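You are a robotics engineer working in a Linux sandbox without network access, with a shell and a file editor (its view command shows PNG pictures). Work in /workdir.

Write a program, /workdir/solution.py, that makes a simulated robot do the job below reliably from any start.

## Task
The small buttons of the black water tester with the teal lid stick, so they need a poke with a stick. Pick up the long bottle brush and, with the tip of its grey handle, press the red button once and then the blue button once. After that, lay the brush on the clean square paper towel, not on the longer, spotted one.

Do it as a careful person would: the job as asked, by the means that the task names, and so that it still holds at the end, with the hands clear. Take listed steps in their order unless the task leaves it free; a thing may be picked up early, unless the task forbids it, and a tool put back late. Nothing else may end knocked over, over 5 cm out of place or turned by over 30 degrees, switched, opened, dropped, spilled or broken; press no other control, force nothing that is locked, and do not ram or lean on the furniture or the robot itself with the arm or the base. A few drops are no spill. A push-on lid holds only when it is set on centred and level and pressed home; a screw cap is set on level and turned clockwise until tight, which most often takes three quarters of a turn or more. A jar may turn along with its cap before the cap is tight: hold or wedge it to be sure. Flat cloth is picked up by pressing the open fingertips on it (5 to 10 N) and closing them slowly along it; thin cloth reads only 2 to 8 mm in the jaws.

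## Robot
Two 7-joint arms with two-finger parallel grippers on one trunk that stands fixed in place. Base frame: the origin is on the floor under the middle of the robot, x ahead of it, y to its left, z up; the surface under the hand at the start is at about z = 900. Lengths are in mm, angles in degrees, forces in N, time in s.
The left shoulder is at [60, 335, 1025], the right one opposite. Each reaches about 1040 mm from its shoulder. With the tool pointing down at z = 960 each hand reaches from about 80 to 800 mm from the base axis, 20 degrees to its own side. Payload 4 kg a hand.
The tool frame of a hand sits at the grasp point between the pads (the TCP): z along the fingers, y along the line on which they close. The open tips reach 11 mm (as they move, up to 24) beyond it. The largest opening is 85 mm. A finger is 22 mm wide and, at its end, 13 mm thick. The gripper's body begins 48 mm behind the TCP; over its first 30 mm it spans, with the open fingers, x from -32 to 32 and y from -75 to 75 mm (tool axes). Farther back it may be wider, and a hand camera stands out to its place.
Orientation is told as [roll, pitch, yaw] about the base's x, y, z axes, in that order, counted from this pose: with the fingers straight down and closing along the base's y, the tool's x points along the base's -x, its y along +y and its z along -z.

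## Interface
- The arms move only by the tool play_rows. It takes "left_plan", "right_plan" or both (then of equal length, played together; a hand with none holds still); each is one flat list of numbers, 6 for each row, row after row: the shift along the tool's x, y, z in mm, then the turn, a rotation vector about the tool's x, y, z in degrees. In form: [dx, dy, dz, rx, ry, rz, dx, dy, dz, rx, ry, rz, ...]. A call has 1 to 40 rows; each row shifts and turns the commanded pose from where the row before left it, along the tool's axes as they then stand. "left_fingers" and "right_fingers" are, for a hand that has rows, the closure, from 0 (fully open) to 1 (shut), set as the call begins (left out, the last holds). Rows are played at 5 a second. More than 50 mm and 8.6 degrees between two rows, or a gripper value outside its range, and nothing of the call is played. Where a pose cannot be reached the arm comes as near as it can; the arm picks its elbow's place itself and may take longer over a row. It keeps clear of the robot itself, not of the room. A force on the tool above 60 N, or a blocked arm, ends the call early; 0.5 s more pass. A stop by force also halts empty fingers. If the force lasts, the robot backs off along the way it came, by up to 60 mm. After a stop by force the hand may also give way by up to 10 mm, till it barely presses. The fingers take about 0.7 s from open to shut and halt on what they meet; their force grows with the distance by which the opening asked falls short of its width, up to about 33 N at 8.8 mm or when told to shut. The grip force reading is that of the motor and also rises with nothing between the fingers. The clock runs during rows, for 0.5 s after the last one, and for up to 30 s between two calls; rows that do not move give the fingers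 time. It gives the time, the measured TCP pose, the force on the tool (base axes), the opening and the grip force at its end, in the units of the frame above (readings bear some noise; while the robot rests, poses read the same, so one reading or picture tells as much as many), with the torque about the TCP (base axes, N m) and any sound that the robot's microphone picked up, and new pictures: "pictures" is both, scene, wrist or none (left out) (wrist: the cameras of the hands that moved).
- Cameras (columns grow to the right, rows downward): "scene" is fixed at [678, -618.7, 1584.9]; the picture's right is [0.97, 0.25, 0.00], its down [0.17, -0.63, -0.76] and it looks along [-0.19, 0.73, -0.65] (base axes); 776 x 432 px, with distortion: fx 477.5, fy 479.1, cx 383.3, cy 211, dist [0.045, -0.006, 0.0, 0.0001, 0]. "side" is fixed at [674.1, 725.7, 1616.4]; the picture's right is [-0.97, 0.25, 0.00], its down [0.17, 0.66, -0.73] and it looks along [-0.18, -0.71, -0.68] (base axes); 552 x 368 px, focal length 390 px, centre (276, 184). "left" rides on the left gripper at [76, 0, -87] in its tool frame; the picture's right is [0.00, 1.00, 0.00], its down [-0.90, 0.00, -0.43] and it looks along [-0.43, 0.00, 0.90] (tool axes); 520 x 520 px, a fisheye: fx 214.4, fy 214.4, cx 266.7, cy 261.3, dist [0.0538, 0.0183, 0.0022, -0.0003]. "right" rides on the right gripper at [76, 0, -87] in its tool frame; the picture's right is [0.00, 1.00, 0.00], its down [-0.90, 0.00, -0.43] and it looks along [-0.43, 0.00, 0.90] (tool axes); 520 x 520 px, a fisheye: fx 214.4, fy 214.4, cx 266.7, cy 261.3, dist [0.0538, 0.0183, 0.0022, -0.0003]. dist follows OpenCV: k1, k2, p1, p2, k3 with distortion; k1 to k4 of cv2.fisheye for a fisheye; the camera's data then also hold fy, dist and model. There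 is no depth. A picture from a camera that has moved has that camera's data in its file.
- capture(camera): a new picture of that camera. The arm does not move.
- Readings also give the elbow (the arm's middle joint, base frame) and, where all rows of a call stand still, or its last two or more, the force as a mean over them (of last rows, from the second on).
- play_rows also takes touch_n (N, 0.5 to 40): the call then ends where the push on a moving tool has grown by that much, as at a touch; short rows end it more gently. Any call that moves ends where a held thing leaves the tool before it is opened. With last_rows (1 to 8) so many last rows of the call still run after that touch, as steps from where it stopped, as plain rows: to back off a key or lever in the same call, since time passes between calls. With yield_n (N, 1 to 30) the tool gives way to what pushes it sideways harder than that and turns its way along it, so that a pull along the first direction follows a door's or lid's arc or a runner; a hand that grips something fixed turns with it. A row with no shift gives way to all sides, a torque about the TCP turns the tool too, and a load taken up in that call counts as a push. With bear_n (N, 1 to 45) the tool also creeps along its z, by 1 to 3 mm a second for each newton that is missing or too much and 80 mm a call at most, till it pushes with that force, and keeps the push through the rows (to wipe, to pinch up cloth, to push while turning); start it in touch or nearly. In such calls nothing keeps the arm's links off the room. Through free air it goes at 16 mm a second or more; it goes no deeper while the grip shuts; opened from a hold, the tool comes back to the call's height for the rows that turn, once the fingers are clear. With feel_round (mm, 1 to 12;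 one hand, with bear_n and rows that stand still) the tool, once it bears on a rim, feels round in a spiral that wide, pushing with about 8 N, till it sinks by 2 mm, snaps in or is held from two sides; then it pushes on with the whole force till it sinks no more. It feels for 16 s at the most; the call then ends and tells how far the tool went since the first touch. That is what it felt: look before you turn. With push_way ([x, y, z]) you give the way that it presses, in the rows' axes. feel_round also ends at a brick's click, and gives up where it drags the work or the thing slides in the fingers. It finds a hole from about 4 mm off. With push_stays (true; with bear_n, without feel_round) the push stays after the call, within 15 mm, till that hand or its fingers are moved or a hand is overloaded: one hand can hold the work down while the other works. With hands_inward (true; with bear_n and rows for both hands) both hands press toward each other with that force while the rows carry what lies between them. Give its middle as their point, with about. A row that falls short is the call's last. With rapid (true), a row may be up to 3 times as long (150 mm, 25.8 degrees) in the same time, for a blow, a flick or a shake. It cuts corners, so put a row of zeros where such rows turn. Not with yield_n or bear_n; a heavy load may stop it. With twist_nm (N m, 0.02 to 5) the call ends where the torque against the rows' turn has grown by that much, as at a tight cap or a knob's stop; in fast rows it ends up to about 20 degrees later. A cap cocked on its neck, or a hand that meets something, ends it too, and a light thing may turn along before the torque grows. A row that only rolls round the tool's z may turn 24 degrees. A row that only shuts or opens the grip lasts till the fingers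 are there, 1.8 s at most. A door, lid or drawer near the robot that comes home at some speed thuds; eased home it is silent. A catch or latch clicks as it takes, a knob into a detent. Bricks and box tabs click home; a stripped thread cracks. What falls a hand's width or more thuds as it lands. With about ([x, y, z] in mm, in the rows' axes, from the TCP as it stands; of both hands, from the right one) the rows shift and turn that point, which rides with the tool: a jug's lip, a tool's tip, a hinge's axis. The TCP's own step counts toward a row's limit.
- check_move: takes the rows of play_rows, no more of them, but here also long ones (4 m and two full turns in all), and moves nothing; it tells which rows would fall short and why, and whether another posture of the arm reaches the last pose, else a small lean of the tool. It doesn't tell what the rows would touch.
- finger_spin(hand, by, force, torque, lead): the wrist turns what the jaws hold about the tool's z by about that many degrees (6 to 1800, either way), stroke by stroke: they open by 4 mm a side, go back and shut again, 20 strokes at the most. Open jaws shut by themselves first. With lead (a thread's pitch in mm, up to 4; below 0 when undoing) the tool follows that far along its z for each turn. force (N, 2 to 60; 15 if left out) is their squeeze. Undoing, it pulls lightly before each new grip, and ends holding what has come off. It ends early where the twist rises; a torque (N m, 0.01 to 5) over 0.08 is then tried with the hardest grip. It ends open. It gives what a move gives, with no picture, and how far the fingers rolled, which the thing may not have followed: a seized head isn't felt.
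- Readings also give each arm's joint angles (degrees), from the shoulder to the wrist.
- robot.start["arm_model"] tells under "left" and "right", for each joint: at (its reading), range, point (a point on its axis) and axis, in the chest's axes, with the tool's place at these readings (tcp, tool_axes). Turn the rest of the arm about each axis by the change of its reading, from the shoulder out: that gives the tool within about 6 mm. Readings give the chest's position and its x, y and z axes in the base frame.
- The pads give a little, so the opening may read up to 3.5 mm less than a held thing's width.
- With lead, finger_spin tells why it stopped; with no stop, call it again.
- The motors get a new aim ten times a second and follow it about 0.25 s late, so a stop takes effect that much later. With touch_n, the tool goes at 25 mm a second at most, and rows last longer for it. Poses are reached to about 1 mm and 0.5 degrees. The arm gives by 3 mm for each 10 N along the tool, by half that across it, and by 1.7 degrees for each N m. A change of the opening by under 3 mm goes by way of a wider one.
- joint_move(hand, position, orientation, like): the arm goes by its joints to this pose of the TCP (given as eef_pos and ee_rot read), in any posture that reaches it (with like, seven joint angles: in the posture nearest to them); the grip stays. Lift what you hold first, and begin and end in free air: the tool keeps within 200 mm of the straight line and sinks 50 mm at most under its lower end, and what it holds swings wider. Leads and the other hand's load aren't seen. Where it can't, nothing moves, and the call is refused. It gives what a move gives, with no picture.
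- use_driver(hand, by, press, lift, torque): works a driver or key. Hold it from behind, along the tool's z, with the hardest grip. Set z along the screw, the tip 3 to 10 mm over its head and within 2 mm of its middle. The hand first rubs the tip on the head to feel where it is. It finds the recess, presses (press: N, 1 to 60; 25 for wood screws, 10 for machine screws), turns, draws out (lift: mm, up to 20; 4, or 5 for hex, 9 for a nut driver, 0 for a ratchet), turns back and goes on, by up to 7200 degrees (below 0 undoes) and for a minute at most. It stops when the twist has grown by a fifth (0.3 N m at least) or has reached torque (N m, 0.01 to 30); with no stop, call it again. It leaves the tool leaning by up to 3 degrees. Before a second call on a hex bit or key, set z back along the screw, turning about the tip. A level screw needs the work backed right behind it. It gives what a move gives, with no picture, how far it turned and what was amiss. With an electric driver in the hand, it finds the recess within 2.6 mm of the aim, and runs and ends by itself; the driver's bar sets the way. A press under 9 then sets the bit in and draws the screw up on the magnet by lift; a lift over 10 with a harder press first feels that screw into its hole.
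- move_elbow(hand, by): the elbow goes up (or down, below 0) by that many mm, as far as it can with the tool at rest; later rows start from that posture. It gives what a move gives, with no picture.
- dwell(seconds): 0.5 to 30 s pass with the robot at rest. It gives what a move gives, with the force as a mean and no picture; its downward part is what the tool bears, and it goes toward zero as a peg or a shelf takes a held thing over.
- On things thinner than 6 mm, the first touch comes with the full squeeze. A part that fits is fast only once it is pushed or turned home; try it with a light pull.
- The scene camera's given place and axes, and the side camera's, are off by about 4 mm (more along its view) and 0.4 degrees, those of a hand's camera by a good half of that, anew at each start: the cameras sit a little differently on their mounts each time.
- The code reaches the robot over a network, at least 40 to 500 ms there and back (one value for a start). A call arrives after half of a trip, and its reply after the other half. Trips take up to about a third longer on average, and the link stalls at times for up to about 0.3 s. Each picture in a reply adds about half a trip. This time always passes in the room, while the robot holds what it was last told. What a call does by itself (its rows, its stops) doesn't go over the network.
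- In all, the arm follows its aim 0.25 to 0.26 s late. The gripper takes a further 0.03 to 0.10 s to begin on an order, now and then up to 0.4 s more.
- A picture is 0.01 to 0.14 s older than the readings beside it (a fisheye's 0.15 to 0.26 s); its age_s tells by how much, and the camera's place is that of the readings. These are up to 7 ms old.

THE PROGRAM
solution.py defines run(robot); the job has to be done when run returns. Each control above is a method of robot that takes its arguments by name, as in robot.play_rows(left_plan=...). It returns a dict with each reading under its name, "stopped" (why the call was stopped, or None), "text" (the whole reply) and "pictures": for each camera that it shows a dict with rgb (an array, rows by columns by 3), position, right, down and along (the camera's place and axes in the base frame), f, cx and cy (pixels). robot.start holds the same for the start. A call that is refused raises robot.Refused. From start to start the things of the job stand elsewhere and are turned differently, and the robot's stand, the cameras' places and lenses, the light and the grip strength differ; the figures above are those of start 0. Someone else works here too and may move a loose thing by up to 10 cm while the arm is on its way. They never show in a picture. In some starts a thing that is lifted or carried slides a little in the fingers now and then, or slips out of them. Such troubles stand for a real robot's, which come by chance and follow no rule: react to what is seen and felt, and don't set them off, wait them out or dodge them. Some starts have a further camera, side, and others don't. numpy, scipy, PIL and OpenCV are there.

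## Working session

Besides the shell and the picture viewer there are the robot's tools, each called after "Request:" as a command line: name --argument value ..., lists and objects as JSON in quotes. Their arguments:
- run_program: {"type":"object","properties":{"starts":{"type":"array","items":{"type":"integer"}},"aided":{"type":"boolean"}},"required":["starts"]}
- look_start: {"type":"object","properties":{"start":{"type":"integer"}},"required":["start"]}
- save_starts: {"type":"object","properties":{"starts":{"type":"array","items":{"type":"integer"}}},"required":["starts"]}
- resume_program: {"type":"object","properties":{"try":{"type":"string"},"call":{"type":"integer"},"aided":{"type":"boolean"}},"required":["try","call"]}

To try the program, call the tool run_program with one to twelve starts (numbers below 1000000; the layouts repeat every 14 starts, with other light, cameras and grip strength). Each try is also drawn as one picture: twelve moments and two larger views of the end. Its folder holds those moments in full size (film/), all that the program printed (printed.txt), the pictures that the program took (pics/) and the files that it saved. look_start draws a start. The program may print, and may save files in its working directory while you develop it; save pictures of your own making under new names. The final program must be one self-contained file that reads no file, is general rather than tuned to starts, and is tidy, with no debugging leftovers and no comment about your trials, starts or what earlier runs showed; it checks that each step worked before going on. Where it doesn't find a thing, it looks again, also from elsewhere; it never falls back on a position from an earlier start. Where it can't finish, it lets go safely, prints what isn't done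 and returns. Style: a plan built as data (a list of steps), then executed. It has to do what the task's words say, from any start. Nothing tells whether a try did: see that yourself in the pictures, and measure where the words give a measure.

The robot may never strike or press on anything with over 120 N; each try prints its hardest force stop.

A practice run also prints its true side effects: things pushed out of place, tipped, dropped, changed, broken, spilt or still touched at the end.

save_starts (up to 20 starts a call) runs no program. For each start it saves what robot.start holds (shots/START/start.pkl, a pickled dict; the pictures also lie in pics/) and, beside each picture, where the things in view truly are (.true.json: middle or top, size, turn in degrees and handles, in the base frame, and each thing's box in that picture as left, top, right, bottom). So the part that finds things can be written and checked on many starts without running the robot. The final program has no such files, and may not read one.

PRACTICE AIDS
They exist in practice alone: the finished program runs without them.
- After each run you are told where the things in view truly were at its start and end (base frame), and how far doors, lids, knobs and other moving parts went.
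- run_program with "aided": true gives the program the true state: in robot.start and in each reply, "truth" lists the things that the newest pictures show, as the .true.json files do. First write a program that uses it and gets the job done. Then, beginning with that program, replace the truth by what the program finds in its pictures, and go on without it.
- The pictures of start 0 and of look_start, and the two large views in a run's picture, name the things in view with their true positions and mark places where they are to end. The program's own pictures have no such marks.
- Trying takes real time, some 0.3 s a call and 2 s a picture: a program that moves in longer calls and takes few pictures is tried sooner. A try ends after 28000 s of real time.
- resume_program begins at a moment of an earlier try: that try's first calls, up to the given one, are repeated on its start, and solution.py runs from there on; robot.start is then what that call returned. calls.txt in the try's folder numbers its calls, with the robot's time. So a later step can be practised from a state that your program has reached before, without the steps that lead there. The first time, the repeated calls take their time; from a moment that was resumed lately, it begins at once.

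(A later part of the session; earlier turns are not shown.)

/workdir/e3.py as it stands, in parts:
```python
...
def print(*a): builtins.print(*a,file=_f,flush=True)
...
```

Request:
resume_program --try "039_start207" --call 32 --aided true

```text
start 207: the program ran to its end; ended at 74 s after 1 calls; force stops 0; side effects: bottle brush is still touched; picture: runs/040_start207/film.png
truly, at the start (base frame, mm): bottle brush middle [518.0, -93.0, 932.0], turned -162.0 degrees; power button middle [830.0, 55.0, 966.0], slid to -0.0 (shut 0.0, open 3.0); zero button middle [830.0, 98.0, 966.0], slid to -0.0 (shut 0.0, open 3.0); spare paper towel middle [500.0, 350.0, 900.0]; chlorine tablet middle [732.0, -280.0, 911.0], turned -90.0 degrees; pool thermometer middle [780.0, -150.0, 907.0], turned -70.0 degrees; tablet tub middle [760.0, -280.0, 930.0], turned -90.0 degrees; read button middle [830.0, 5.0, 966.0], slid to -0.0 (shut 0.0, open 3.0); chlorine tablet middle [760.0, -308.0, 911.0], turned -90.0 degrees; chlorine tablet middle [788.0, -280.0, 911.0], turned -90.0 degrees; top right test bench drawer middle [701.0, -163.0, 769.0], slid to 0.0 (shut 0.0, open 655.0)
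truly, at the end (base frame, mm): bottle brush middle [821.0, 57.0, 1131.0], turned -33.0 degrees; power button middle [830.0, 55.0, 963.0], slid to 3.0 (shut 0.0, open 3.0); zero button middle [830.0, 98.0, 966.0], slid to -0.0 (shut 0.0, open 3.0); spare paper towel middle [500.0, 350.0, 900.0]; read button middle [830.0, 5.0, 966.0], slid to -0.0 (shut 0.0, open 3.0); photometer middle [880.0, 80.0, 957.0], turned -90.0 degrees; photometer lid middle [901.0, 140.0, 991.0], turned to -0.0 degrees (shut 0.0, open 88.0); pool thermometer middle [780.0, -150.0, 907.0], turned -70.0 degrees; tablet tub middle [760.0, -280.0, 930.0], turned -90.0 degrees; chlorine tablet middle [732.0, -280.0, 911.0], turned -90.0 degrees; spare sample bottle cap middle [900.0, -270.0, 1023.0], turned -84.0 degrees; chlorine tablet middle [760.0, -308.0, 911.0], turned -90.0 degrees; spare sample bottle middle [900.0, -270.0, 964.0], turned -84.0 degrees; yellow dropper cap middle [790.0, 340.0, 971.0], turned -85.0 degrees; top right test bench drawer middle [701.0, -163.0, 769.0], slid to 0.0 (shut 0.0, open 655.0); blue dropper cap middle [900.0, 340.0, 971.0], turned -94.0 degrees
truly, parts that move: power button slides from 0 (shut) to 3 (open) mm: -0 at the start, -0 to 3 on the way, 3 at the end; zero button slides from 0 (shut) to 3 (open) mm: -0 at the start, -0 to -0 on the way, -0 at the end; read button slides from 0 (shut) to 3 (open) mm: -0 at the start, -0 to -0 on the way, -0 at the end; top right test bench drawer slides from 0 (shut) to 655 (open) mm: 0 at the start, 0 to 0 on the way, 0 at the end; photometer lid turns from 0 (shut) to 88 (open) degrees: -0 at the start, -0 to -0 on the way, -0 at the end; second right test bench drawer slides from 0 (shut) to 655 (open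) mm: 0 at the start, 0 to 0 on the way, 0 at the end
 [964.0, 1298.0], 'handles': [[829.0, 52.0, 1017.0]]}, {'name': 'power button', 'centre': [830.0, 55.0, 963.0], 'handles': [[830.0, 55.0, 966.0]], 'moves': 'slides', 'axis': [0.0, 0.0, -1.0], 'now': 3.0, 'shut_open': [0.0, 3.0]}, {'name': 'zero button', 'centre': [830.0, 98.0, 966.0], 'handles': [[830.0, 98.0, 969.0]], 'moves': 'slides', 'axis': [0.0, 0.0, -1.0], 'now': -0.0, 'shut_open': [0.0, 3.0]}, {'name': 'spare paper towel', 'centre': [500.0, 350.0, 900.0], 'corners': [[616.0, 454.0, 900.0], [396.0, 466.0, 900.0], [384.0, 246.0, 900.0], [604.0, 234.0, 900.0]], 'top_z': 900.0}, {'name': 'read button', 'centre': [830.0, 5.0, 966.0], 'handles': [[830.0, 5.0, 969.0]], 'moves': 'slides', 'axis': [0.0, 0.0, -1.0], 'now': -0.0, 'shut_open': [0.0, 3.0]}, {'name': 'photometer', 'centre': [880.0, 80.0, 957.0], 'size': [220.0, 170.0, 115.0], 'yaw': -90.0, 'tilt': 0, 'foot_top_z': [900.0, 1015.0]}, {'name': 'photometer lid', 'centre': [901.0, 140.0, 991.0], 'handles': [[862.0, 140.0, 1002.0]], 'moves': 'turns', 'axis': [0.0, 1.0, 0.0], 'pivot': [940.0, 140.0, 965.0], 'now': -0.0, 'shut_open': [0.0, 88.0]}, {'name': 'pool thermometer', 'centre': [780.0, -150.0, 907.0], 'size': [26.0, 170.0, 14.0], 'yaw': -70.0, 'tilt': 0, 'foot_top_z': [900.0, 914.0]}, {'name': 'tablet tub', 'centre': [760.0, -280.0, 930.0], 'size': [112.0, 109.0, 60.0], 'yaw': -90.0, 'tilt': 0, 'foot_top_z': [900.0, 960.0]}, {'name': 'chlorine tablet', 'centre': [732.0, -280.0, 911.0], 'size': [26.0, 26.0, 15.0], 'yaw': -90.0, 'tilt': 0, 'foot_top_z': [904.0, 919.0]}, {'name': 'chlorine tablet', 'centre': [788.0, -280.0, 911.0], 'size': [26.0, 26.0, 15.0], 'yaw': -90.0, 'tilt': 0, 'foot_top_z': [904.0, 919.0]}, {'name': 'spare sample bottle cap', 'centre':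 [900.0, -270.0, 1023.0], 'size': [39.0, 39.0, 16.0], 'yaw': -84.0, 'tilt': 0, 'foot_top_z': [1015.0, 1031.0]}, {'name': 'chlorine tablet', 'centre': [760.0, -308.0, 911.0], 'size': [26.0, 26.0, 15.0], 'yaw': -90.0, 'tilt': 0, 'foot_top_z': [904.0, 919.0]}, {'name': 'spare sample bottle', 'centre': [900.0, -270.0, 964.0], 'size': [58.0, 58.0, 128.0], 'yaw': -84.0, 'tilt': 0, 'foot_top_z': [900.0, 1028.0]}, {'name': 'yellow dropper cap', 'centre': [790.0, 340.0, 971.0], 'size': [21.0, 21.0, 27.0], 'yaw': -85.0, 'tilt': 0, 'foot_top_z': [958.0, 985.0]}, {'name': 'top right test bench drawer', 'centre': [701.0, -163.0, 769.0], 'handles': [[370.0, -163.0, 787.0]], 'moves': 'slides', 'axis': [-1.0, 0.0, 0.0], 'now': 0.0, 'shut_open': [0.0, 655.0]}]
```

```bash
cd /workdir && cut -c1-400 runs/040_start207/printed.txt | head -50; ls runs/040_start207/*; cat x3.py | head -60; cat r3.py
```

```text
clock: 72.3
left_eef_pos: [818.6, 60.8, 1037.4]
left_ee_rot: [-0.3, 70.9, 137.0]
left_force: [-0.6, 1.0, 17.7]
left_mean force: [-0.71, 1.03, 17.15]
left_wrist_torque: [-0.07, -0.13, -0.01]
left_gripper_width: 23.8
left_gripper_force: 33.2
left_joint angles: [-24.8, 68.9, -76.3, 80.2, -75.6, -12.8, 140.2]
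left_elbow: [411.2, 506.0, 1180.6]
right_eef_pos: [738.0, -87.5, 1052.5]
right_ee_rot: [-0.3, 72.9, -131.9]
right_force: [0.1, 0.1, -0.1]
right_mean force: [0.27, 0.18, -0.22]
right_wrist_torque: [-0.01, 0.01, -0.01]
right_gripper_width: 85.2
right_gripper_force: 0.0
right_joint angles: [142.1, -60.2, 107.2, 97.9, 11.0, -2.7, 49.4]
right_elbow: [354.5, -541.0, 1236.5]
left joints allow a turn about the tool's z of: [220.0, -360.0]
chest position: [-0.6, -0.1, 1024.8]
chest axes: [[1.0, 0.0, 0.0005], [0.0, 1.0, 0.0], [-0.0005, 0.0, 1.0]]
heard: click
click
clock: 73.6
left_eef_pos: [818.6, 60.8, 1037.4]
left_ee_rot: [-0.3, 71.0, 137.0]
left_force: [0.3, -0.2, 17.2]
left_mean force: [-0.29, 0.76, 17.39]
left_wrist_torque: [-0.11, -0.14, 0.0]
left_gripper_width: 23.8
left_gripper_force: 32.5
left_joint angles: [-24.8, 69.0, -76.3, 80.2, -75.5, -12.8, 140.2]
left_elbow: [411.2, 506.0, 1180.6]
right_eef_pos: [738.0, -87.5, 1052.4]
right_ee_rot: [-0.3, 72.9, -132.0]
right_force: [0.1, 0.1, 0.1]
right_mean force: [-0.12, -0.05, -0.04]
right_wrist_torque: [0.0, 0.02, -0.01]
right_gripper_width: 85.2
right_gripper_force: 0.1
right_joint angles: [142.1, -60.2, 107.2, 97.9, 11.0, -2.7, 49.4]
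right_elbow: [354.5, -541.0, 1236.5]
chest position: [-0.6, -0.1, 1024.8]
chest axes: [[1.0, 0.0, 0.0005], [0.0, 1.0, 0.0], [-0.0005, 0.0, 1.0]]
[{'name': 'bottle brush', 'centre': [821.0, 57.0, 1131.0], 'size': [328.0, 58.0, 65.0], 'yaw': -33.0, 'tilt': 85, 'foot_top_z': [964.0, 1298.0], 'handles': [[829.0, 52.0, 1017.0]]}, {'name': 'power button', 'centre': [830.0, 55.0, 963.0], 'handles': [[830.0, 55.0, 966.0]], 'moves': 'slides', 'axis': [0.0, 0.0, -1.0], 'now': 3.0, 'shut_open': [0.0, 3.0]}, {'name': 'zero button', 'centre': [830.0, 9
runs/040_start207/calls.txt
runs/040_start207/film.png
runs/040_start207/printed.txt
runs/040_start207/solution.py

runs/040_start207/film:
00_0s.png
01_9s.png
02_20s.png
03_29s.png
04_35s.png
05_42s.png
06_42s.png
07_52s.png
08_60s.png
09_65s.png
10_72s.png
11_74s.png
def run(robot):
    job=Job(robot); out=[]
    for _ in range(5):
        try: job.survey(); job.take_brush(); job.face_tester(); job.aim('red',30.); break
        except Setback as e: job.let_go()
    L=job.left; rng=np.random.default_rng(int(abs(job.tester.origin[0]*1e4)))
    def look():
        r=robot.capture(camera='right'); tr=r['truth']; tr=tr['things'] if isinstance(tr,dict) else tr
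        t=[t for t in tr if t['name']=='bottle brush'][0]; v=View(r['pictures']['right'],85,job.right.mount_offset)
        return int(display_text(v,job.tester).sum()>60),t['handles'][0][2]-55-L.pose.position[2],v
    try:
        s,dz,v=look()
        for i in range(150):
            h=rng.uniform(-2,6); st=(22,28)[i%2]
            if i%6==0:
                seen=fit_held(v,L.brush,L.axes[:,1])
                if seen.score>.6: L.hold(seen)
            c0=job.clicks
            g=job.pointing((0,0,h)); g.position[2]=969+h-dz
            L.move(g,pace=25.); h=L.pose.position[2]+dz-969; z0=L.pose.position[2]; hv=L.brush.tip[2]-969
            u=np.r_[L.axes[2],0,0,0]
            r=job.call('play_rows',left_plan=np.ravel([-st*u,STILL,STILL]).tolist()); c1=job.clicks-c0; z1=L.pose.position[2]
            L.jab(42.); b,dz,v=look()
            out.append((h,st,b!=s,c1,job.clicks-c0-c1,r['left_force'][2],z0-z1,L.opening,hv)); s=b
    except Setback as e: print(e)
    np.savetxt('res.txt',out,'%.1f'); print(len(out))
import numpy as np,glob,sys
A=[]
for f in sorted(sum((glob.glob(f'runs/{r}_*/res.txt') for r in sys.argv[1:]),[])):
    a=np.loadtxt(f); gap=a[:,6]-3-a[:,5]/17; ok=(abs(gap-a[:,0]-2.5)<3.5)&(a[:,5]>2)
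    a=np.c_[a,gap]; bad=(a[:,2]==0)|(a[:,3]!=1)|(a[:,4]!=0)
    print(f,len(a),ok.sum(),'w',a[0,7],a[-1,7],'gap-h',np.percentile((gap-a[:,0])[:40],[10,50,90]).round(1),'gap-hv',np.percentile((gap-a[:,8])[:40],[10,50,90]).round(1))
    print('   ',[(int(i),*a[i,1:5].astype(int).tolist(),round(float(gap[i]),1)) for i in np.nonzero(bad&ok)[0]])
    A.append(a[ok])
a=np.vstack(A); bad=(a[:,2]==0)|(a[:,3]!=1)|(a[:,4]!=0)
for st in np.unique(a[:,1]):
    m=a[:,1]==st; print(st,'F',np.percentile(a[m,5],[0,50,100]),' '.join(f'{h}:{bad[k].sum()}/{k.sum()}' for h in range(-2,16,2) for k in [m&(a[:,-1]>=h)&(a[:,-1]<h+2)] if k.any()))
```

```bash
cd /workdir && python -c "
import cv2
a=cv2.imread('runs/040_start207/film.png'); cv2.imwrite('z.png',a[600:])"; ls runs | cut -c1-3 | uniq -c | tr '\n' ' '; ls runs/*/res.txt; python r3.py 031 032 2>&1 | cut -c1-600
```

```text
      1 002       6 003      10 004       1 005       1 006       1 007       1 008       1 009       1 010       1 011       1 012       1 013       1 014       1 015       1 016       1 017       1 018       1 019       2 020      12 021       1 022      12 023       8 024       6 025      12 026       6 027      12 028      12 029       6 030       6 031       1 032       4 033       3 034      12 035      10 036       1 037      10 038      12 039       1 040 runs/025_start20/res.txt
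runs/025_start23/res.txt
runs/025_start24/res.txt
runs/025_start28/res.txt
runs/025_start31/res.txt
runs/027_start20/res.txt
runs/027_start21/res.txt
runs/027_start23/res.txt
runs/027_start27/res.txt
runs/027_start30/res.txt
runs/027_start31/res.txt
runs/031_start112/res.txt
runs/031_start113/res.txt
runs/031_start114/res.txt
runs/031_start116/res.txt
runs/031_start120/res.txt
runs/031_start121/res.txt
runs/031_start112/res.txt 70 68 w 24.6 24.1 gap-h [2.7 3.1 3.5] gap-hv [2.4 3.  4.7]
    [(6, 22, 0, 1, 0, 3.0)]
runs/031_start113/res.txt 96 94 w 24.0 17.1 gap-h [2.4 2.8 3.4] gap-hv [3.6 4.8 5.6]
    []
runs/031_start114/res.txt 67 67 w 24.0 14.5 gap-h [2.5 3.1 3.7] gap-hv [1.2 2.4 2.9]
    [(47, 28, 0, 1, 0, 1.1)]
runs/031_start116/res.txt 54 49 w 24.5 21.3 gap-h [2.5 3.1 3.9] gap-hv [2.5 3.  4.3]
    [(47, 28, 0, 2, 2, 0.2), (49, 28, 0, 4, 0, 5.4)]
runs/031_start120/res.txt 84 84 w 24.5 22.8 gap-h [2.4 3.  3.9] gap-hv [2.4 4.5 5. ]
    []
runs/031_start121/res.txt 150 145 w 24.5 20.5 gap-h [2.7 3.3 6.1] gap-hv [ 1.3  7.  12.6]
    [(41, 28, 1, 2, 0, 8.2), (42, 22, 1, 2, 0, 2.6), (43, 28, 1, 4, 0, 9.0), (44, 22, 1, 2, 0, 8.5), (45, 28, 1, 2, 0, 7.5), (46, 22, 1, 2, 0, 9.4), (47, 28, 0, 2, 0, 5.5), (48, 22, 1, 2, 0, 0.8), (49, 28, 1, 2, 0, -0.4), (50, 22, 0, 2, 0, 7.0), (51, 28, 0, 3, 0, 7.0), (52, 22, 1, 2, 0, 5.2), (53, 28, 1, 2, 0, 6.9), (54, 22, 1, 2, 0, 2.8), (55, 28, 1, 2, 0, 2.0), (56, 22, 0, 2, 0, 4.3), (57, 28, 1, 2, 0, 0.3), (58, 22, 0, 2, 0, 7.4), (59, 28, 1, 2, 0, 2.4), (60, 22, 1, 2, 0, 7.4), (61, 28, 1, 2, 0, 2.0), (62, 22, 1, 2, 0, 6.3), (63, 28, 1, 2, 0, 0.8), (64, 22, 1, 2, 0, 5.5), (65, 28, 1, 2, 0, 
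22.0 F [ 5.7 14.5 26.2] -2:2/4 0:20/38 2:11/63 4:5/64 6:6/52 8:2/33 10:0/2
28.0 F [ 2.5 20.6 41.1] -2:7/7 0:24/55 2:10/56 4:11/58 6:4/46 8:2/28 10:0/1
```

View /workdir/z.png

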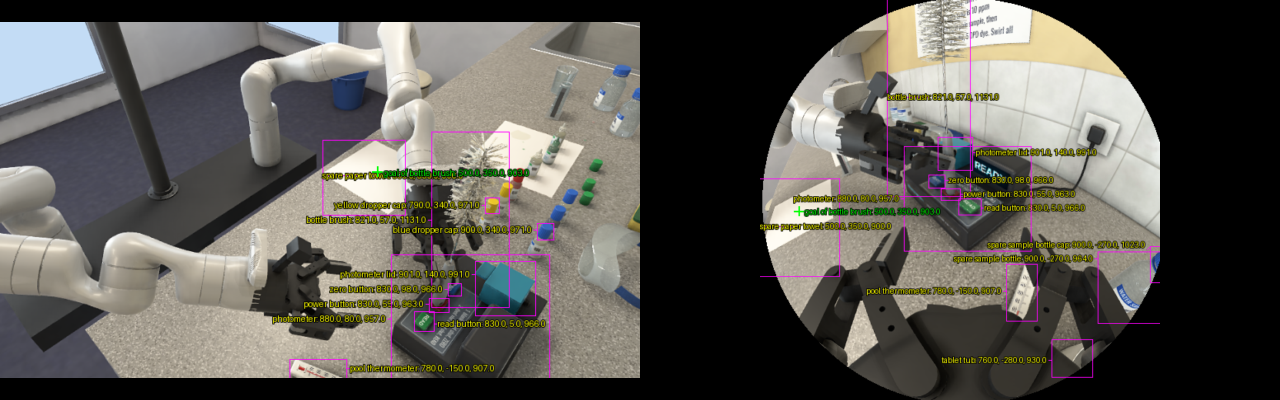

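```bash
cd /workdir && cat > solution.py <<'EOF'
def run(robot):
    print(robot.start['text'][:250]); print(robot.start.get('heard'))
    robot.capture(camera='right')
EOF
```

```text
(no output)
```

Request:
resume_program --try "039_start207" --call 33

```text
start 207: the program ran to its end; ended at 74 s after 1 calls; force stops 0; side effects: bottle brush is still touched; picture: runs/041_start207/film.png
truly, at the start (base frame, mm): bottle brush middle [518.0, -93.0, 932.0], turned -162.0 degrees; power button middle [830.0, 55.0, 966.0], slid to -0.0 (shut 0.0, open 3.0); zero button middle [830.0, 98.0, 966.0], slid to -0.0 (shut 0.0, open 3.0); spare paper towel middle [500.0, 350.0, 900.0]; chlorine tablet middle [732.0, -280.0, 911.0], turned -90.0 degrees; pool thermometer middle [780.0, -150.0, 907.0], turned -70.0 degrees; tablet tub middle [760.0, -280.0, 930.0], turned -90.0 degrees; read button middle [830.0, 5.0, 966.0], slid to -0.0 (shut 0.0, open 3.0); chlorine tablet middle [760.0, -308.0, 911.0], turned -90.0 degrees; chlorine tablet middle [788.0, -280.0, 911.0], turned -90.0 degrees; top right test bench drawer middle [701.0, -163.0, 769.0], slid to 0.0 (shut 0.0, open 655.0)
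truly, at the end (base frame, mm): bottle brush middle [824.0, 60.0, 1155.0], turned -30.0 degrees; power button middle [830.0, 55.0, 966.0], slid to -0.0 (shut 0.0, open 3.0); zero button middle [830.0, 98.0, 966.0], slid to -0.0 (shut 0.0, open 3.0); spare paper towel middle [500.0, 350.0, 900.0]; read button middle [830.0, 5.0, 966.0], slid to -0.0 (shut 0.0, open 3.0); photometer lid middle [901.0, 140.0, 991.0], turned to -0.0 degrees (shut 0.0, open 88.0); photometer middle [880.0, 80.0, 957.0], turned -90.0 degrees; pool thermometer middle [780.0, -150.0, 907.0], turned -70.0 degrees; tablet tub middle [760.0, -280.0, 930.0], turned -90.0 degrees; chlorine tablet middle [732.0, -280.0, 911.0], turned -90.0 degrees; spare sample bottle cap middle [900.0, -270.0, 1023.0], turned -84.0 degrees; chlorine tablet middle [760.0, -308.0, 911.0], turned -90.0 degrees; spare sample bottle middle [900.0, -270.0, 964.0], turned -84.0 degrees; yellow dropper cap middle [790.0, 340.0, 971.0], turned -85.0 degrees; blue dropper cap middle [900.0, 340.0, 971.0], turned -94.0 degrees; dpd dye dropper middle [790.0, 340.0, 940.0], turned -85.0 degrees
truly, parts that move: power button slides from 0 (shut) to 3 (open) mm: -0 at the start, -0 to 3 on the way, -0 at the end; zero button slides from 0 (shut) to 3 (open) mm: -0 at the start, -0 to -0 on the way, -0 at the end; read button slides from 0 (shut) to 3 (open) mm: -0 at the start, -0 to -0 on the way, -0 at the end; top right test bench drawer slides from 0 (shut) to 655 (open) mm: 0 at the start, 0 to 0 on the way, 0 at the end; photometer lid turns from 0 (shut) to 88 (open) degrees: -0 at the start, -0 to -0 on the way, -0 at the end
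clock: 73.7
left_eef_pos: [820.3, 63.8, 1061.4]
left_ee_rot: [0.9, 69.5, 138.3]
left_force: [-0.1, 0.3, -0.3]
left_mean force: [-0.02, 0.29, -0.18]
left_wrist_torque: [0.04, 0.01, -0.01]
left_gripper_width: 23.8
left_gripper_force: 33.2
left_joint an
None
```

```bash
cd /workdir && ls runs/041_start207/pics; cp $(ls runs/041_start207/pics/*right.png | tail -1) z.png
```

```text
044_right.json
044_right.png
```

View /workdir/z.png

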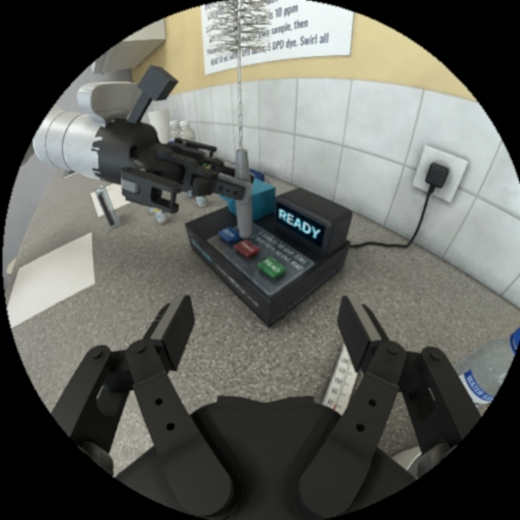

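```bash
cd /workdir && cat x1.py; echo ------; cat x2.py; echo -----; cat r2.py; echo ----; cat tab.py | head -30; for r in 025 027; do python r3.py $r 2>&1 | cut -c1-400; done; head -c 1500 runs/024_start*/printed.txt | cut -c1-300 | head -60
```

```text
MODES={'d12/1':(12,1,42),'d17/2':(17,2,42),'d17/1':(17,1,42),'d23/2':(23,2,42)}
def run(robot):
    job=Job(robot); res={k:'' for k in MODES}; F={k:[] for k in MODES}
    for _ in range(4):
        try: job.survey(); job.take_brush(); job.face_tester(); job.aim('red',30.); break
        except Setback as e: job.let_go()
    L=job.left; lit=lambda v:int(display_text(v,job.tester).sum()>60)
    try:
        s=lit(job.aim('red',5.))
        for i in range(10):
            for k,(d,n,up) in MODES.items():
                u=np.r_[L.axes[2],0,0,0]; st=L.brush.tip[2]-job.tester.origin[2]+d; c0=L.clicks
                L.play([-st/n*u]*n+[STILL]*2); c1=L.clicks; a=lit(job.right.look()); F[k].append(robot.dwell(seconds=.5)['left_force'][2] if i==0 else np.nan)
                L.play([up*u]); b=lit(job.aim('red',5.)); c2=L.clicks
                res[k]+=('.' if a!=s else 'P')+('' if b==a else 'R')+('' if (c1-c0,c2-c1)==(1,0) else f'[{c1-c0}{c2-c1}]'); s=b
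    except Setback as e: print(e)
    print(' '.join(f'{k} {res[k]} F{np.nanmax(F[k]+[0]):.0f}' for k in res),'w',L.opening)
------
def run(robot):
    job=Job(robot); out=[]
    for _ in range(4):
        try: job.survey(); job.take_brush(); job.face_tester(); job.aim('red',30.); break
        except Setback as e: job.let_go()
    L=job.left; rng=np.random.default_rng(int(abs(job.tester.origin[0]*1e4)))
    def look():
        r=robot.capture(camera='right'); tr=r['truth']; tr=tr['things'] if isinstance(tr,dict) else tr
        t=[t for t in tr if t['name']=='bottle brush'][0]; v=View(r['pictures']['right'],85,job.right.mount_offset)
        return int(display_text(v,job.tester).sum()>60),t['handles'][0][2]-55-L.pose.position[2],v
    try:
        s,dz,v=look()
        for i in range(90):
            h=rng.uniform(1,11); st=(18,25,33)[i%3]
            if i%9==0: L.hold(fit_held(v,L.brush,L.axes[:,1]))
            L.move(job.pointing((0,0,h)),pace=25.); h=L.pose.position[2]+dz-969; z0=L.pose.position[2]
            u=np.r_[L.axes[2],0,0,0]; c0=L.clicks
            r=robot.play_rows(left_plan=np.ravel([-st*u,STILL,STILL]).tolist()); c1=(r.get('heard') or '').count('click'); L._read(r,L.pose.heading); z1=L.pose.position[2]
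            L.play([42*u]); b,dz,v=look()
            out.append((h,st,b!=s,c1,L.clicks-c0,r['left_force'][2],z0-z1,L.opening)); s=b
    except Setback as e: print(e)
    np.savetxt('res.txt',out,'%.1f'); print(len(out))
-----
import numpy as np,glob,sys
A=[]
for f in sorted(glob.glob(f'runs/{sys.argv[1]}_*/res.txt')):
    a=np.loadtxt(f); A.append(a); bad=(a[:,2]==0)|(a[:,3]!=1)|(a[:,4]!=0)
    print(f,len(a),'w',a[0,7],a[-1,7],[tuple(r[:6].tolist()) for r in a[bad]])
a=np.vstack(A); bad=(a[:,2]==0)|(a[:,3]!=1)|(a[:,4]!=0)
for st in np.unique(a[:,1]):
    m=a[:,1]==st; print(st,'F',np.percentile(a[m,5],[0,50,100]),' '.join(f'{h}:{bad[k].sum()}/{k.sum()}' for h in range(-2,16,2) for k in [m&(a[:,0]>=h)&(a[:,0]<h+2)] if k.any()))
----
import pickle,json,glob,sys,numpy as np,cv2
for i in range(20):
    s=pickle.load(open(f'shots/{i}/start.pkl','rb'))
    T={}
    for f in glob.glob(f'shots/{i}/pics/*.true.json'):
        for t in json.load(open(f))['things']: T[t['name']]=t
    print(i,list(s['pictures']),s['left_eef_pos'],s['right_eef_pos'],s['left_ee_rot'],s['right_ee_rot'],s['chest position'],s['chest axes'][0], s['pictures']['scene']['position'],s['pictures']['scene']['rgb'].shape)
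    for n,t in T.items(): print('    ',n,{k:v for k,v in t.items() if k in('centre','size','yaw','handles','corners')})
ims=[]
for i in range(14):
    s=pickle.load(open(f'shots/{i}/start.pkl','rb'))
    im=cv2.resize(s['pictures']['scene']['rgb'][...,::-1],(776,432)); cv2.putText(im,str(i),(10,30),0,1,(0,255,255),2); ims.append(im)
ims+= [ims[0]*0]*4
for k in range(3):
    a=ims[k*6:k*6+6]
    cv2.imwrite(f'm{k}.png',np.vstack([np.hstack(a[j*2:j*2+2]) for j in range(3)]))
runs/025_start20/res.txt 90 82 w 24.2 20.6 gap-h [2.7 3.3 4. ] gap-hv [0. 0. 0.]
    []
runs/025_start23/res.txt 90 86 w 24.0 21.3 gap-h [2.1 3.  3.7] gap-hv [0. 0. 0.]
    [(55, 25, 0, 1, 0, 14.1), (63, 18, 0, 1, 0, 4.7), (66, 18, 0, 2, 0, 8.7)]
runs/025_start24/res.txt 90 82 w 24.6 23.2 gap-h [2.4 3.1 3.9] gap-hv [0. 0. 0.]
    []
runs/025_start28/res.txt 90 44 w 24.3 20.5 gap-h [2.4 3.1 3.9] gap-hv [0. 0. 0.]
    []
runs/025_start31/res.txt 90 84 w 24.0 23.6 gap-h [2.4 3.  3.5] gap-hv [0. 0. 0.]
    [(5, 33, 0, 2, 0, 13.5), (7, 25, 1, 3, 0, 15.8), (19, 25, 0, 1, 0, 6.4), (23, 33, 0, 2, 0, 12.6), (38, 33, 0, 1, 0, 11.6), (42, 18, 0, 2, 0, 11.6)]
18.0 F [ 2.2  4.7 11.8] 4:1/8 6:0/18 8:1/32 10:1/26 12:0/20 14:0/3
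25.0 F [ 2.8  9.9 17.9] 2:0/2 4:0/13 6:1/13 8:0/22 10:0/32 12:0/23 14:2/21
33.0 F [ 6.6  16.95 24.6 ] 4:0/8 6:0/24 8:0/18 10:1/23 12:2/29 14:0/19
runs/027_start20/res.txt 180 67 w 24.3 17.7 gap-h [2.4 3.1 3.9] gap-hv [2.6 3.2 4.7]
    [(22, 25, 0, 1, 0, 2.0), (161, 32, 0, 3, 0, 2.1)]
runs/027_start21/res.txt 144 72 w 24.6 13.7 gap-h [2.6 3.4 4.2] gap-hv [3.7 5.1 5.7]
    [(36, 18, 0, 1, 0, 10.4), (66, 18, 1, 2, 1, 3.4), (67, 25, 0, 4, 1, 5.4)]
runs/027_start23/res.txt 104 60 w 24.4 17.5 gap-h [2.3 3.  3.8] gap-hv [2.7 3.7 4.4]
    [(25, 25, 0, 1, 0, 1.7)]
runs/027_start27/res.txt 70 66 w 23.8 23.8 gap-h [1.9 2.8 3.8] gap-hv [1.9 3.1 3.4]
    [(1, 25, 0, 1, 0, 3.7), (20, 32, 0, 1, 0, 1.7), (33, 18, 0, 1, 0, 2.0)]
runs/027_start30/res.txt 180 63 w 24.2 17.3 gap-h [1.7 3.  3.8] gap-hv [2.5 3.8 5.5]
    []
runs/027_start31/res.txt 180 73 w 23.7 21.0 gap-h [2.3 2.9 3.6] gap-hv [2.3 3.5 4.5]
    [(68, 32, 1, 2, 0, 9.5), (177, 18, 0, 4, 2, 6.5)]
18.0 F [ 2.3  7.8 14.3] 0:0/9 2:2/29 4:0/25 6:1/39 8:0/25 10:1/7 12:0/1
25.0 F [ 6.5 15.  21.6] -2:0/3 0:2/20 2:1/33 4:1/31 6:0/28 8:0/16 10:0/2
32.0 F [ 2.2 21.4 26.9] 0:1/15 2:1/28 4:0/29 6:0/31 8:1/28 10:0/2
==> runs/024_start20/printed.txt <==
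the tip does not stay over the button
d12/1 ....P[20].... F4 d17/2 .....P... F11 d17/1 ......... F10 d23/2 ......... F17 w 24.2

==> runs/024_start22/printed.txt <==
the tip does not stay over the button
d12/1 . F4 d17/2 . F7 d17/1 . F8 d23/2 . F14 w 24.4

==> runs/024_start23/printed.txt <==
the tip does not stay over the button
d12/1 ...P.. F7 d17/2 ...... F12 d17/1 ..... F13 d23/2 ..... F19 w 23.9

==> runs/024_start24/printed.txt <==
d12/1 .......... F4 d17/2 P...P...P. F7 d17/1 .......... F6 d23/2 ..P....... F13 w 24.5

==> runs/024_start27/printed.txt <==
d12/1 .......... F7 d17/2 .......P.. F10 d17/1 .......... F10 d23/2 .......... F15 w 24.0

==> runs/024_start28/printed.txt <==
the tip does not stay over the button
d12/1  F6 d17/2  F0 d17/1  F0 d23/2  F0 w 24.3

==> runs/024_start29/printed.txt <==
d12/1 .......... F6 d17/2 .......... F9 d17/1 .......... F9 d23/2 .......P.. F13 w 24.0

==> runs/024_start31/printed.txt <==
d12/1 P[20]......... F5 d17/2 .........P F9 d17/1 .......... F9 d23/2 .......... F16 w 23.8
```

```bash
cd /workdir && for r in 005 006 007 008 009 010 011 012 013 014 015 016 017 018 019 022; do d=$(ls -d runs/${r}_* | head -1); echo "== $d $(wc -l < $d/printed.txt)"; done; for e in e6 e7 e8 e9 e10 e11 e12 e13 e14; do echo "== $e"; grep -n "touch_n\|bear_n\|rapid\|now" $e.py | cut -c1-200 | head -6; done
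```

```text
== runs/005_start13 30
== runs/006_start13 18
== runs/007_start13 26
== runs/008_start13 3
== runs/009_start13 3
== runs/010_start13 5
== runs/011_start13 44
== runs/012_start13 5
== runs/013_start4 5
== runs/014_start4 29
== runs/015_start4 29
== runs/016_start4 38
== runs/017_start4 5
== runs/018_start13 4
== runs/019_start13 8
== runs/022_start13 5
== e6
== e7
== e8
28:        play(over()+rows([0,0,-10.5],2)+[0.]*12); s2=shows(); out.append(f"{b.T['power button']['now']}{'T' if (s2=='-')!=(s=='-') else ''}{'c' if b.last.get('heard') else ''}"); s=s2
== e9
== e10
7:            r=robot.dwell(seconds=.5); v.append(things(r)['power button']['now']); z.append(r['left_eef_pos'][2]); h=h or r.get('heard')
== e11
== e12
== e13
== e14
```

```bash
cd /workdir && for r in 007 008 009 010 011 012 013 014 016 017 018 019 022; do d=$(ls -d runs/${r}_* | head -1); echo "== $d"; cut -c1-420 $d/printed.txt | head -24; done; cat e13.py | head -40; cat e14.py | head -40
```

```text
== runs/007_start13
0 ['R', 'blue>N'] red> dark click
1 ['R', 'blue>N'] red> X click
2 ['blue>N'] red> dark click
3 ['R', 'blue>N'] red> dark click
4 ['X', 'blue>N'] red> dark click
5 ['R', 'blue>Y'] red> dark click
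6 ['R', 'blue>N'] red> dark click
7 ['R', 'blue>N'] red> dark click
8 ['R', 'blue>N'] red> dark click
9 ['R', 'blue>N'] red> dark click
10 ['R', 'blue>N'] red> dark click
11 ['R', 'blue>N'] red> dark click
12 ['R', 'blue>N'] red> dark click
13 ['X', 'blue>Y'] red> dark click
14 ['X', 'blue>N'] red> dark click
15 ['dark', 'X', 'blue>N'] red> dark click
16 ['R', 'blue>N'] red> dark click
17 ['R', 'blue>N'] red> dark click
18 ['R', 'blue>Y'] red> dark click
19 ['R', 'blue>Y'] red> dark click
20 ['dark', 'R', 'blue>N'] red> dark click
21 ['R', 'blue>N'] red> dark click
22 ['R', 'blue>N'] red> N None
23 ['blue>N'] red> N None
== runs/008_start13
1 .....D...D.........D.D....DD.D........D.D..D...... [1.5 2.6 4.6]
2 ......D...D.......D..............D...D.D..D....D.. [1.2  3.15 4.7 ]
4 D........D..D..D.........................D........ [1.3 2.8 4.3]
== runs/009_start13
three in one click, click, click R
bN>- -RbN>- RbN>- RbN>- RbN>- RbN>- RbN>- RbN>- RbN>- RbN>- RbN>- RbN>- RbN>R bN>- RbN>- -RbN>- -RbN>R bN>R bN>R bN>- RbN>R bN>- -RbN>- RbN>- RbN>R bN>R bN>- -RbN>R bN>- -RbN>R bN>- -RbN>- --RbN>- RbN>- RbN>- -RbN>- 
0.1 -0.0 -0.0 -0.0 -0.0 -0.0 -0.0 0.2 -0.0 -0.0 -0.0 -0.0 0.7 0.0 0.5 -0.0 0.6 -0.0 -0.0 0.5 -0.0 -0.0 0.3 -0.0 -0.0 -0.0 -0.0 -0.0 0.5 -0.0
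== runs/010_start13
pitch+14 [-40.  83.] ....D.....DD..................
pitch-14 [-40.  55.] D....................D.......D
side14 [-40.  69.] D.D..D.....D....DD..DD....D.D.
offcentre ...D...D..D....D.D....DD.DD...
slow DD.......D....D.D.....D.D.....
== runs/011_start13
0 [-0.0, -0.0, -0.0, -0.0, -0.0, -0.0] 1043.2 1043.2 0 0 
1 [-0.0, -0.0, -0.0, -0.0, -0.0, -0.0] 1042.5 1042.5 0 0 
2 [-0.0, -0.0, -0.0, -0.0, -0.0, -0.0] 1041.9 1041.9 0 0 
3 [-0.0, -0.0, -0.0, -0.0, -0.0, -0.0] 1041.9 1041.9 0 0 
4 [-0.0, -0.0, -0.0, -0.0, -0.0, -0.0] 1041.9 1041.9 0 0 
5 [-0.0, -0.0, -0.0, -0.0, -0.0, -0.0] 1041.9 1041.9 0 0 
6 [-0.0, -0.0, -0.0, -0.0, -0.0, -0.0] 1040.8 1040.8 0 0 
7 [-0.0, -0.0, -0.0, -0.0, -0.0, -0.0] 1040.8 1040.8 0 0 
8 [-0.0, -0.0, -0.0, -0.0, -0.0, -0.0] 1040.8 1040.8 0 0 
9 [0.5, 0.5, 0.5, 0.5, 0.5, 0.5] 1039.8 1039.8 0 0 
10 [0.5, 0.5, 0.5, 0.5, 0.5, 0.5] 1039.8 1039.8 0 0 
11 [0.5, 0.5, 0.5, 0.5, 0.5, 0.5] 1039.8 1039.8 0 0 
12 [0.5, 0.5, 0.5, 0.5, 0.5, 0.5] 1039.8 1039.8 0 0 
13 [0.5, 0.5, 0.5, 0.5, 0.5, 0.5] 1039.8 1039.8 0 0 
14 [0.5, 0.5, 0.5, 0.5, 0.5, 0.5] 1039.8 1039.8 0 0 
15 [-0.0, -0.0, -0.0, -0.0, -0.0, -0.0] 1040.4 1040.4 0 0 
16 [-0.0, -0.0, -0.0, -0.0, -0.0, -0.0] 1040.4 1040.4 0 0 
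17 [-0.0, -0.0, -0.0, -0.0, -0.0, -0.0] 1040.5 1040.6 0 0 
18 [-0.0, -0.0, -0.0, -0.0, -0.0, -0.0] 1041.6 1041.6 0 0 
19 [-0.0, -0.0, -0.0, -0.0, -0.0, -0.0] 1041.6 1041.6 0 0 
20 [-0.0, -0.0, -0.0, -0.0, -0.0, -0.0] 1041.6 1041.6 0 0 
21 [-0.0, -0.0, -0.0, -0.0, -0.0, -0.0] 1042.2 1042.2 0 0 
22 [-0.0, -0.0, -0.0, -0.0, -0.0, -0.0] 1042.5 1042.5 0 0 
23 [-0.0, -0.0, -0.0, -0.0, -0.0, -0.0] 1042.5 1042.5 0 0 
== runs/012_start13
1 .............2n2n....D....DD
3 ..............DDDD..D.DDDD
6 ..............D.D.........
14 ..........................
30 ..........................
== runs/013_start4
5 ..DD........3....3.. [1.6  2.75 3.9 ]
7 .......D......2..3.. [1.9  3.75 6.5 ]
9 ..2.3............... [4.4  6.55 7.6 ]
11 ...2...23........... [5.   7.85 9.1 ]
[4, 3, 3, 3, 4, 3, 3, 4, 3, 3, 3, 3, 4, 3, 4, 4, 4, 4, 4, 3]
== runs/014_start4
Traceback (most recent call last):
  File "solution.py", line 94, in run
    x.scan({'slow':(4,x.rows([0,0,-11],5)+[0.]*6,{}),
    ~~~~~~^^^^^^^^^^^^^^^^^^^^^^^^^^^^^^^^^^^^^^^^^^^
  File "solution.py", line 89, in scan
    for k,(h,down,kw) in modes.items(): res[k].append(s.cycle(h,down,**kw))
                                                      ~~~~~~~^^^^^^^^^^^^^
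  File "solution.py", line 82, in cycle
    s.play(s.rows(s.red()+[0,0,h]-s.tip(),1)+[0.]*12); p0=s.b.pose('left')[0]; c0=s.n()
    ~~~~~~^^^^^^^^^^^^^^^^^^^^^^^^^^^^^^^^^^^^^^^^^^^
  File "solution.py", line 67, in play
    def play(s,r,**kw): s.b.last=s.r.play_rows(left_plan=r,**kw)
                                 ~~~~~~~~~~~~~^^^^^^^^^^^^^^^^^^
== runs/016_start4
[-22.6, 47.6, -67.9, 97.5, -57.0, -43.8, 84.3]
slow ............ [2.7  4.95 8.5 ]
bear8 .D....D..... [4.1  7.05 8.3 ]
touch ...........D [-1.7 -0.6  0.3]
fast ........... [ 6.3  8.  23.6]
[-16.0, 39.2, -51.6, 102.3, -37.7, -40.3, 56.1] (np.float64(-9.94108907268159), np.float64(74.4057862043391))
Traceback (most recent call last):
  File "solution.py", line 95, in run
    x.scan({'slow':(4,lambda:(x.rows([0,0,-11],5)+[0.]*6,{})),
    ~~~~~~^^^^^^^^^^^^^^^^^^^^^^^^^^^^^^^^^^^^^^^^^^^^^^^^^^^^
  File "solution.py", line 89, in scan
    for k,(h,mode) in modes.items(): res[k].append(s.cycle(h,mode))
                                                   ~~~~~~~^^^^^^^^
  File "solution.py", line 81, in cycle
== runs/017_start4
[-22.5, 47.8, -68.3, 97.5, -57.2, -44.6, 85.0]
slow ...................D.................... [3.5 4.7 6.5]
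mid .......D................................ [4.7  6.15 8.2 ]
fast ....................................[020n]... [6.1  7.45 9.1 ]
[-21.6, 64.8, -65.3, 110.3, -7.9, -70.6, 58.3] (np.float64(-10.10005147771746), np.float64(88.700007917327))
== runs/018_start13
[36.0, 37.0, 26.5, 86.6, -153.3, 5.9, 137.4]
slow ..................D........D..........D. [2.6 3.9 5.9]
mid ........................................ [3.9  5.35 7.5 ]
[53.2, 51.3, 56.1, 97.7, -165.5, 33.4, 128.4] (np.float64(-9.92690562982108), np.float64(77.30226456554382))
== runs/019_start13
[-5.0, 40.9, -16.3, 77.6, -75.7, 24.1, 99.8]
[-1.4  1.7 -2.7  1.4 -3.7 -2.   5.9]
[ 0.3  1.6  0.1 -0.1  0.3 -0.4  0. ]
[ 1.1  1.4  1.6 -0.9  2.   0.6 -3. ]
slow .........................D.....D.D.. [2.9 3.7 5.4]
slow-rot ....D..DD....D......D........D...... [1.5 3.8 5.6]
slow-rot550 D..............D........D...D.D..... [2.4 3.9 5.8]
[-16.0, 47.1, -36.8, 79.4, -71.2, 13.8, 106.5] (np.float64(-39.90878578752701), np.float64(66.5038612648891))
== runs/022_start13
[-5.7, 41.3, -17.1, 77.3, -75.1, 24.4, 99.4]
up3 ..............R..R........................
up10 ...P....................................
up45 ........................................
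[-8.5, 47.6, -17.2, 89.6, -127.3, 45.6, 155.9] (np.float64(-40.20161119634176), np.float64(85.80022946465517))
def run(robot):
    x=X(robot,-40)
    for f in (lambda:x.rows([0,0,-20],4),lambda:x.swing(20,4),lambda:x.swing(20,4,550)):
        x.to(30); q=np.array(x.b.last['left_joint angles']); x.play(f()+[0.]*12); print((np.array(x.b.last['left_joint angles'])-q).round(1))
    x.scan({'slow':(4,lambda:(x.rows([0,0,-11],5)+[0.]*6,{})),
            'slow-rot':(4,lambda:(x.swing(11,5)+[0.]*6,{})),
            'slow-rot550':(4,lambda:(x.swing(11,5,550)+[0.]*6,{}))},36)
def run(robot):
    x=X(robot,-40); res={}
    ups={'up3':lambda:x.rows([0,0,15],5),'up10':lambda:x.rows([0,0,20],2),'up45':lambda:x.rows([0,0,45],1)}
    try:
        for i in range(40):
            for k,up in ups.items():
                x.to(5); x.play(x.rows([0,0,-14],1 if i%2 else 5)+[0.]*12); c1=x.n(); a=x.lit(); tip=x.tip,x.ax
                x.play(up()); c2=x.n(); b=x.lit()
                res[k]=res.get(k,'')+('.' if a!=x.s else 'P')+('' if b==a else 'R')+('' if (c1,c2)==(1,0) else f'[{c1}{c2}]'); x.s=b
    finally:
        for k in res: print(k,res[k])
        print(x.b.last['left_joint angles'],x.b.hp('left'))
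```

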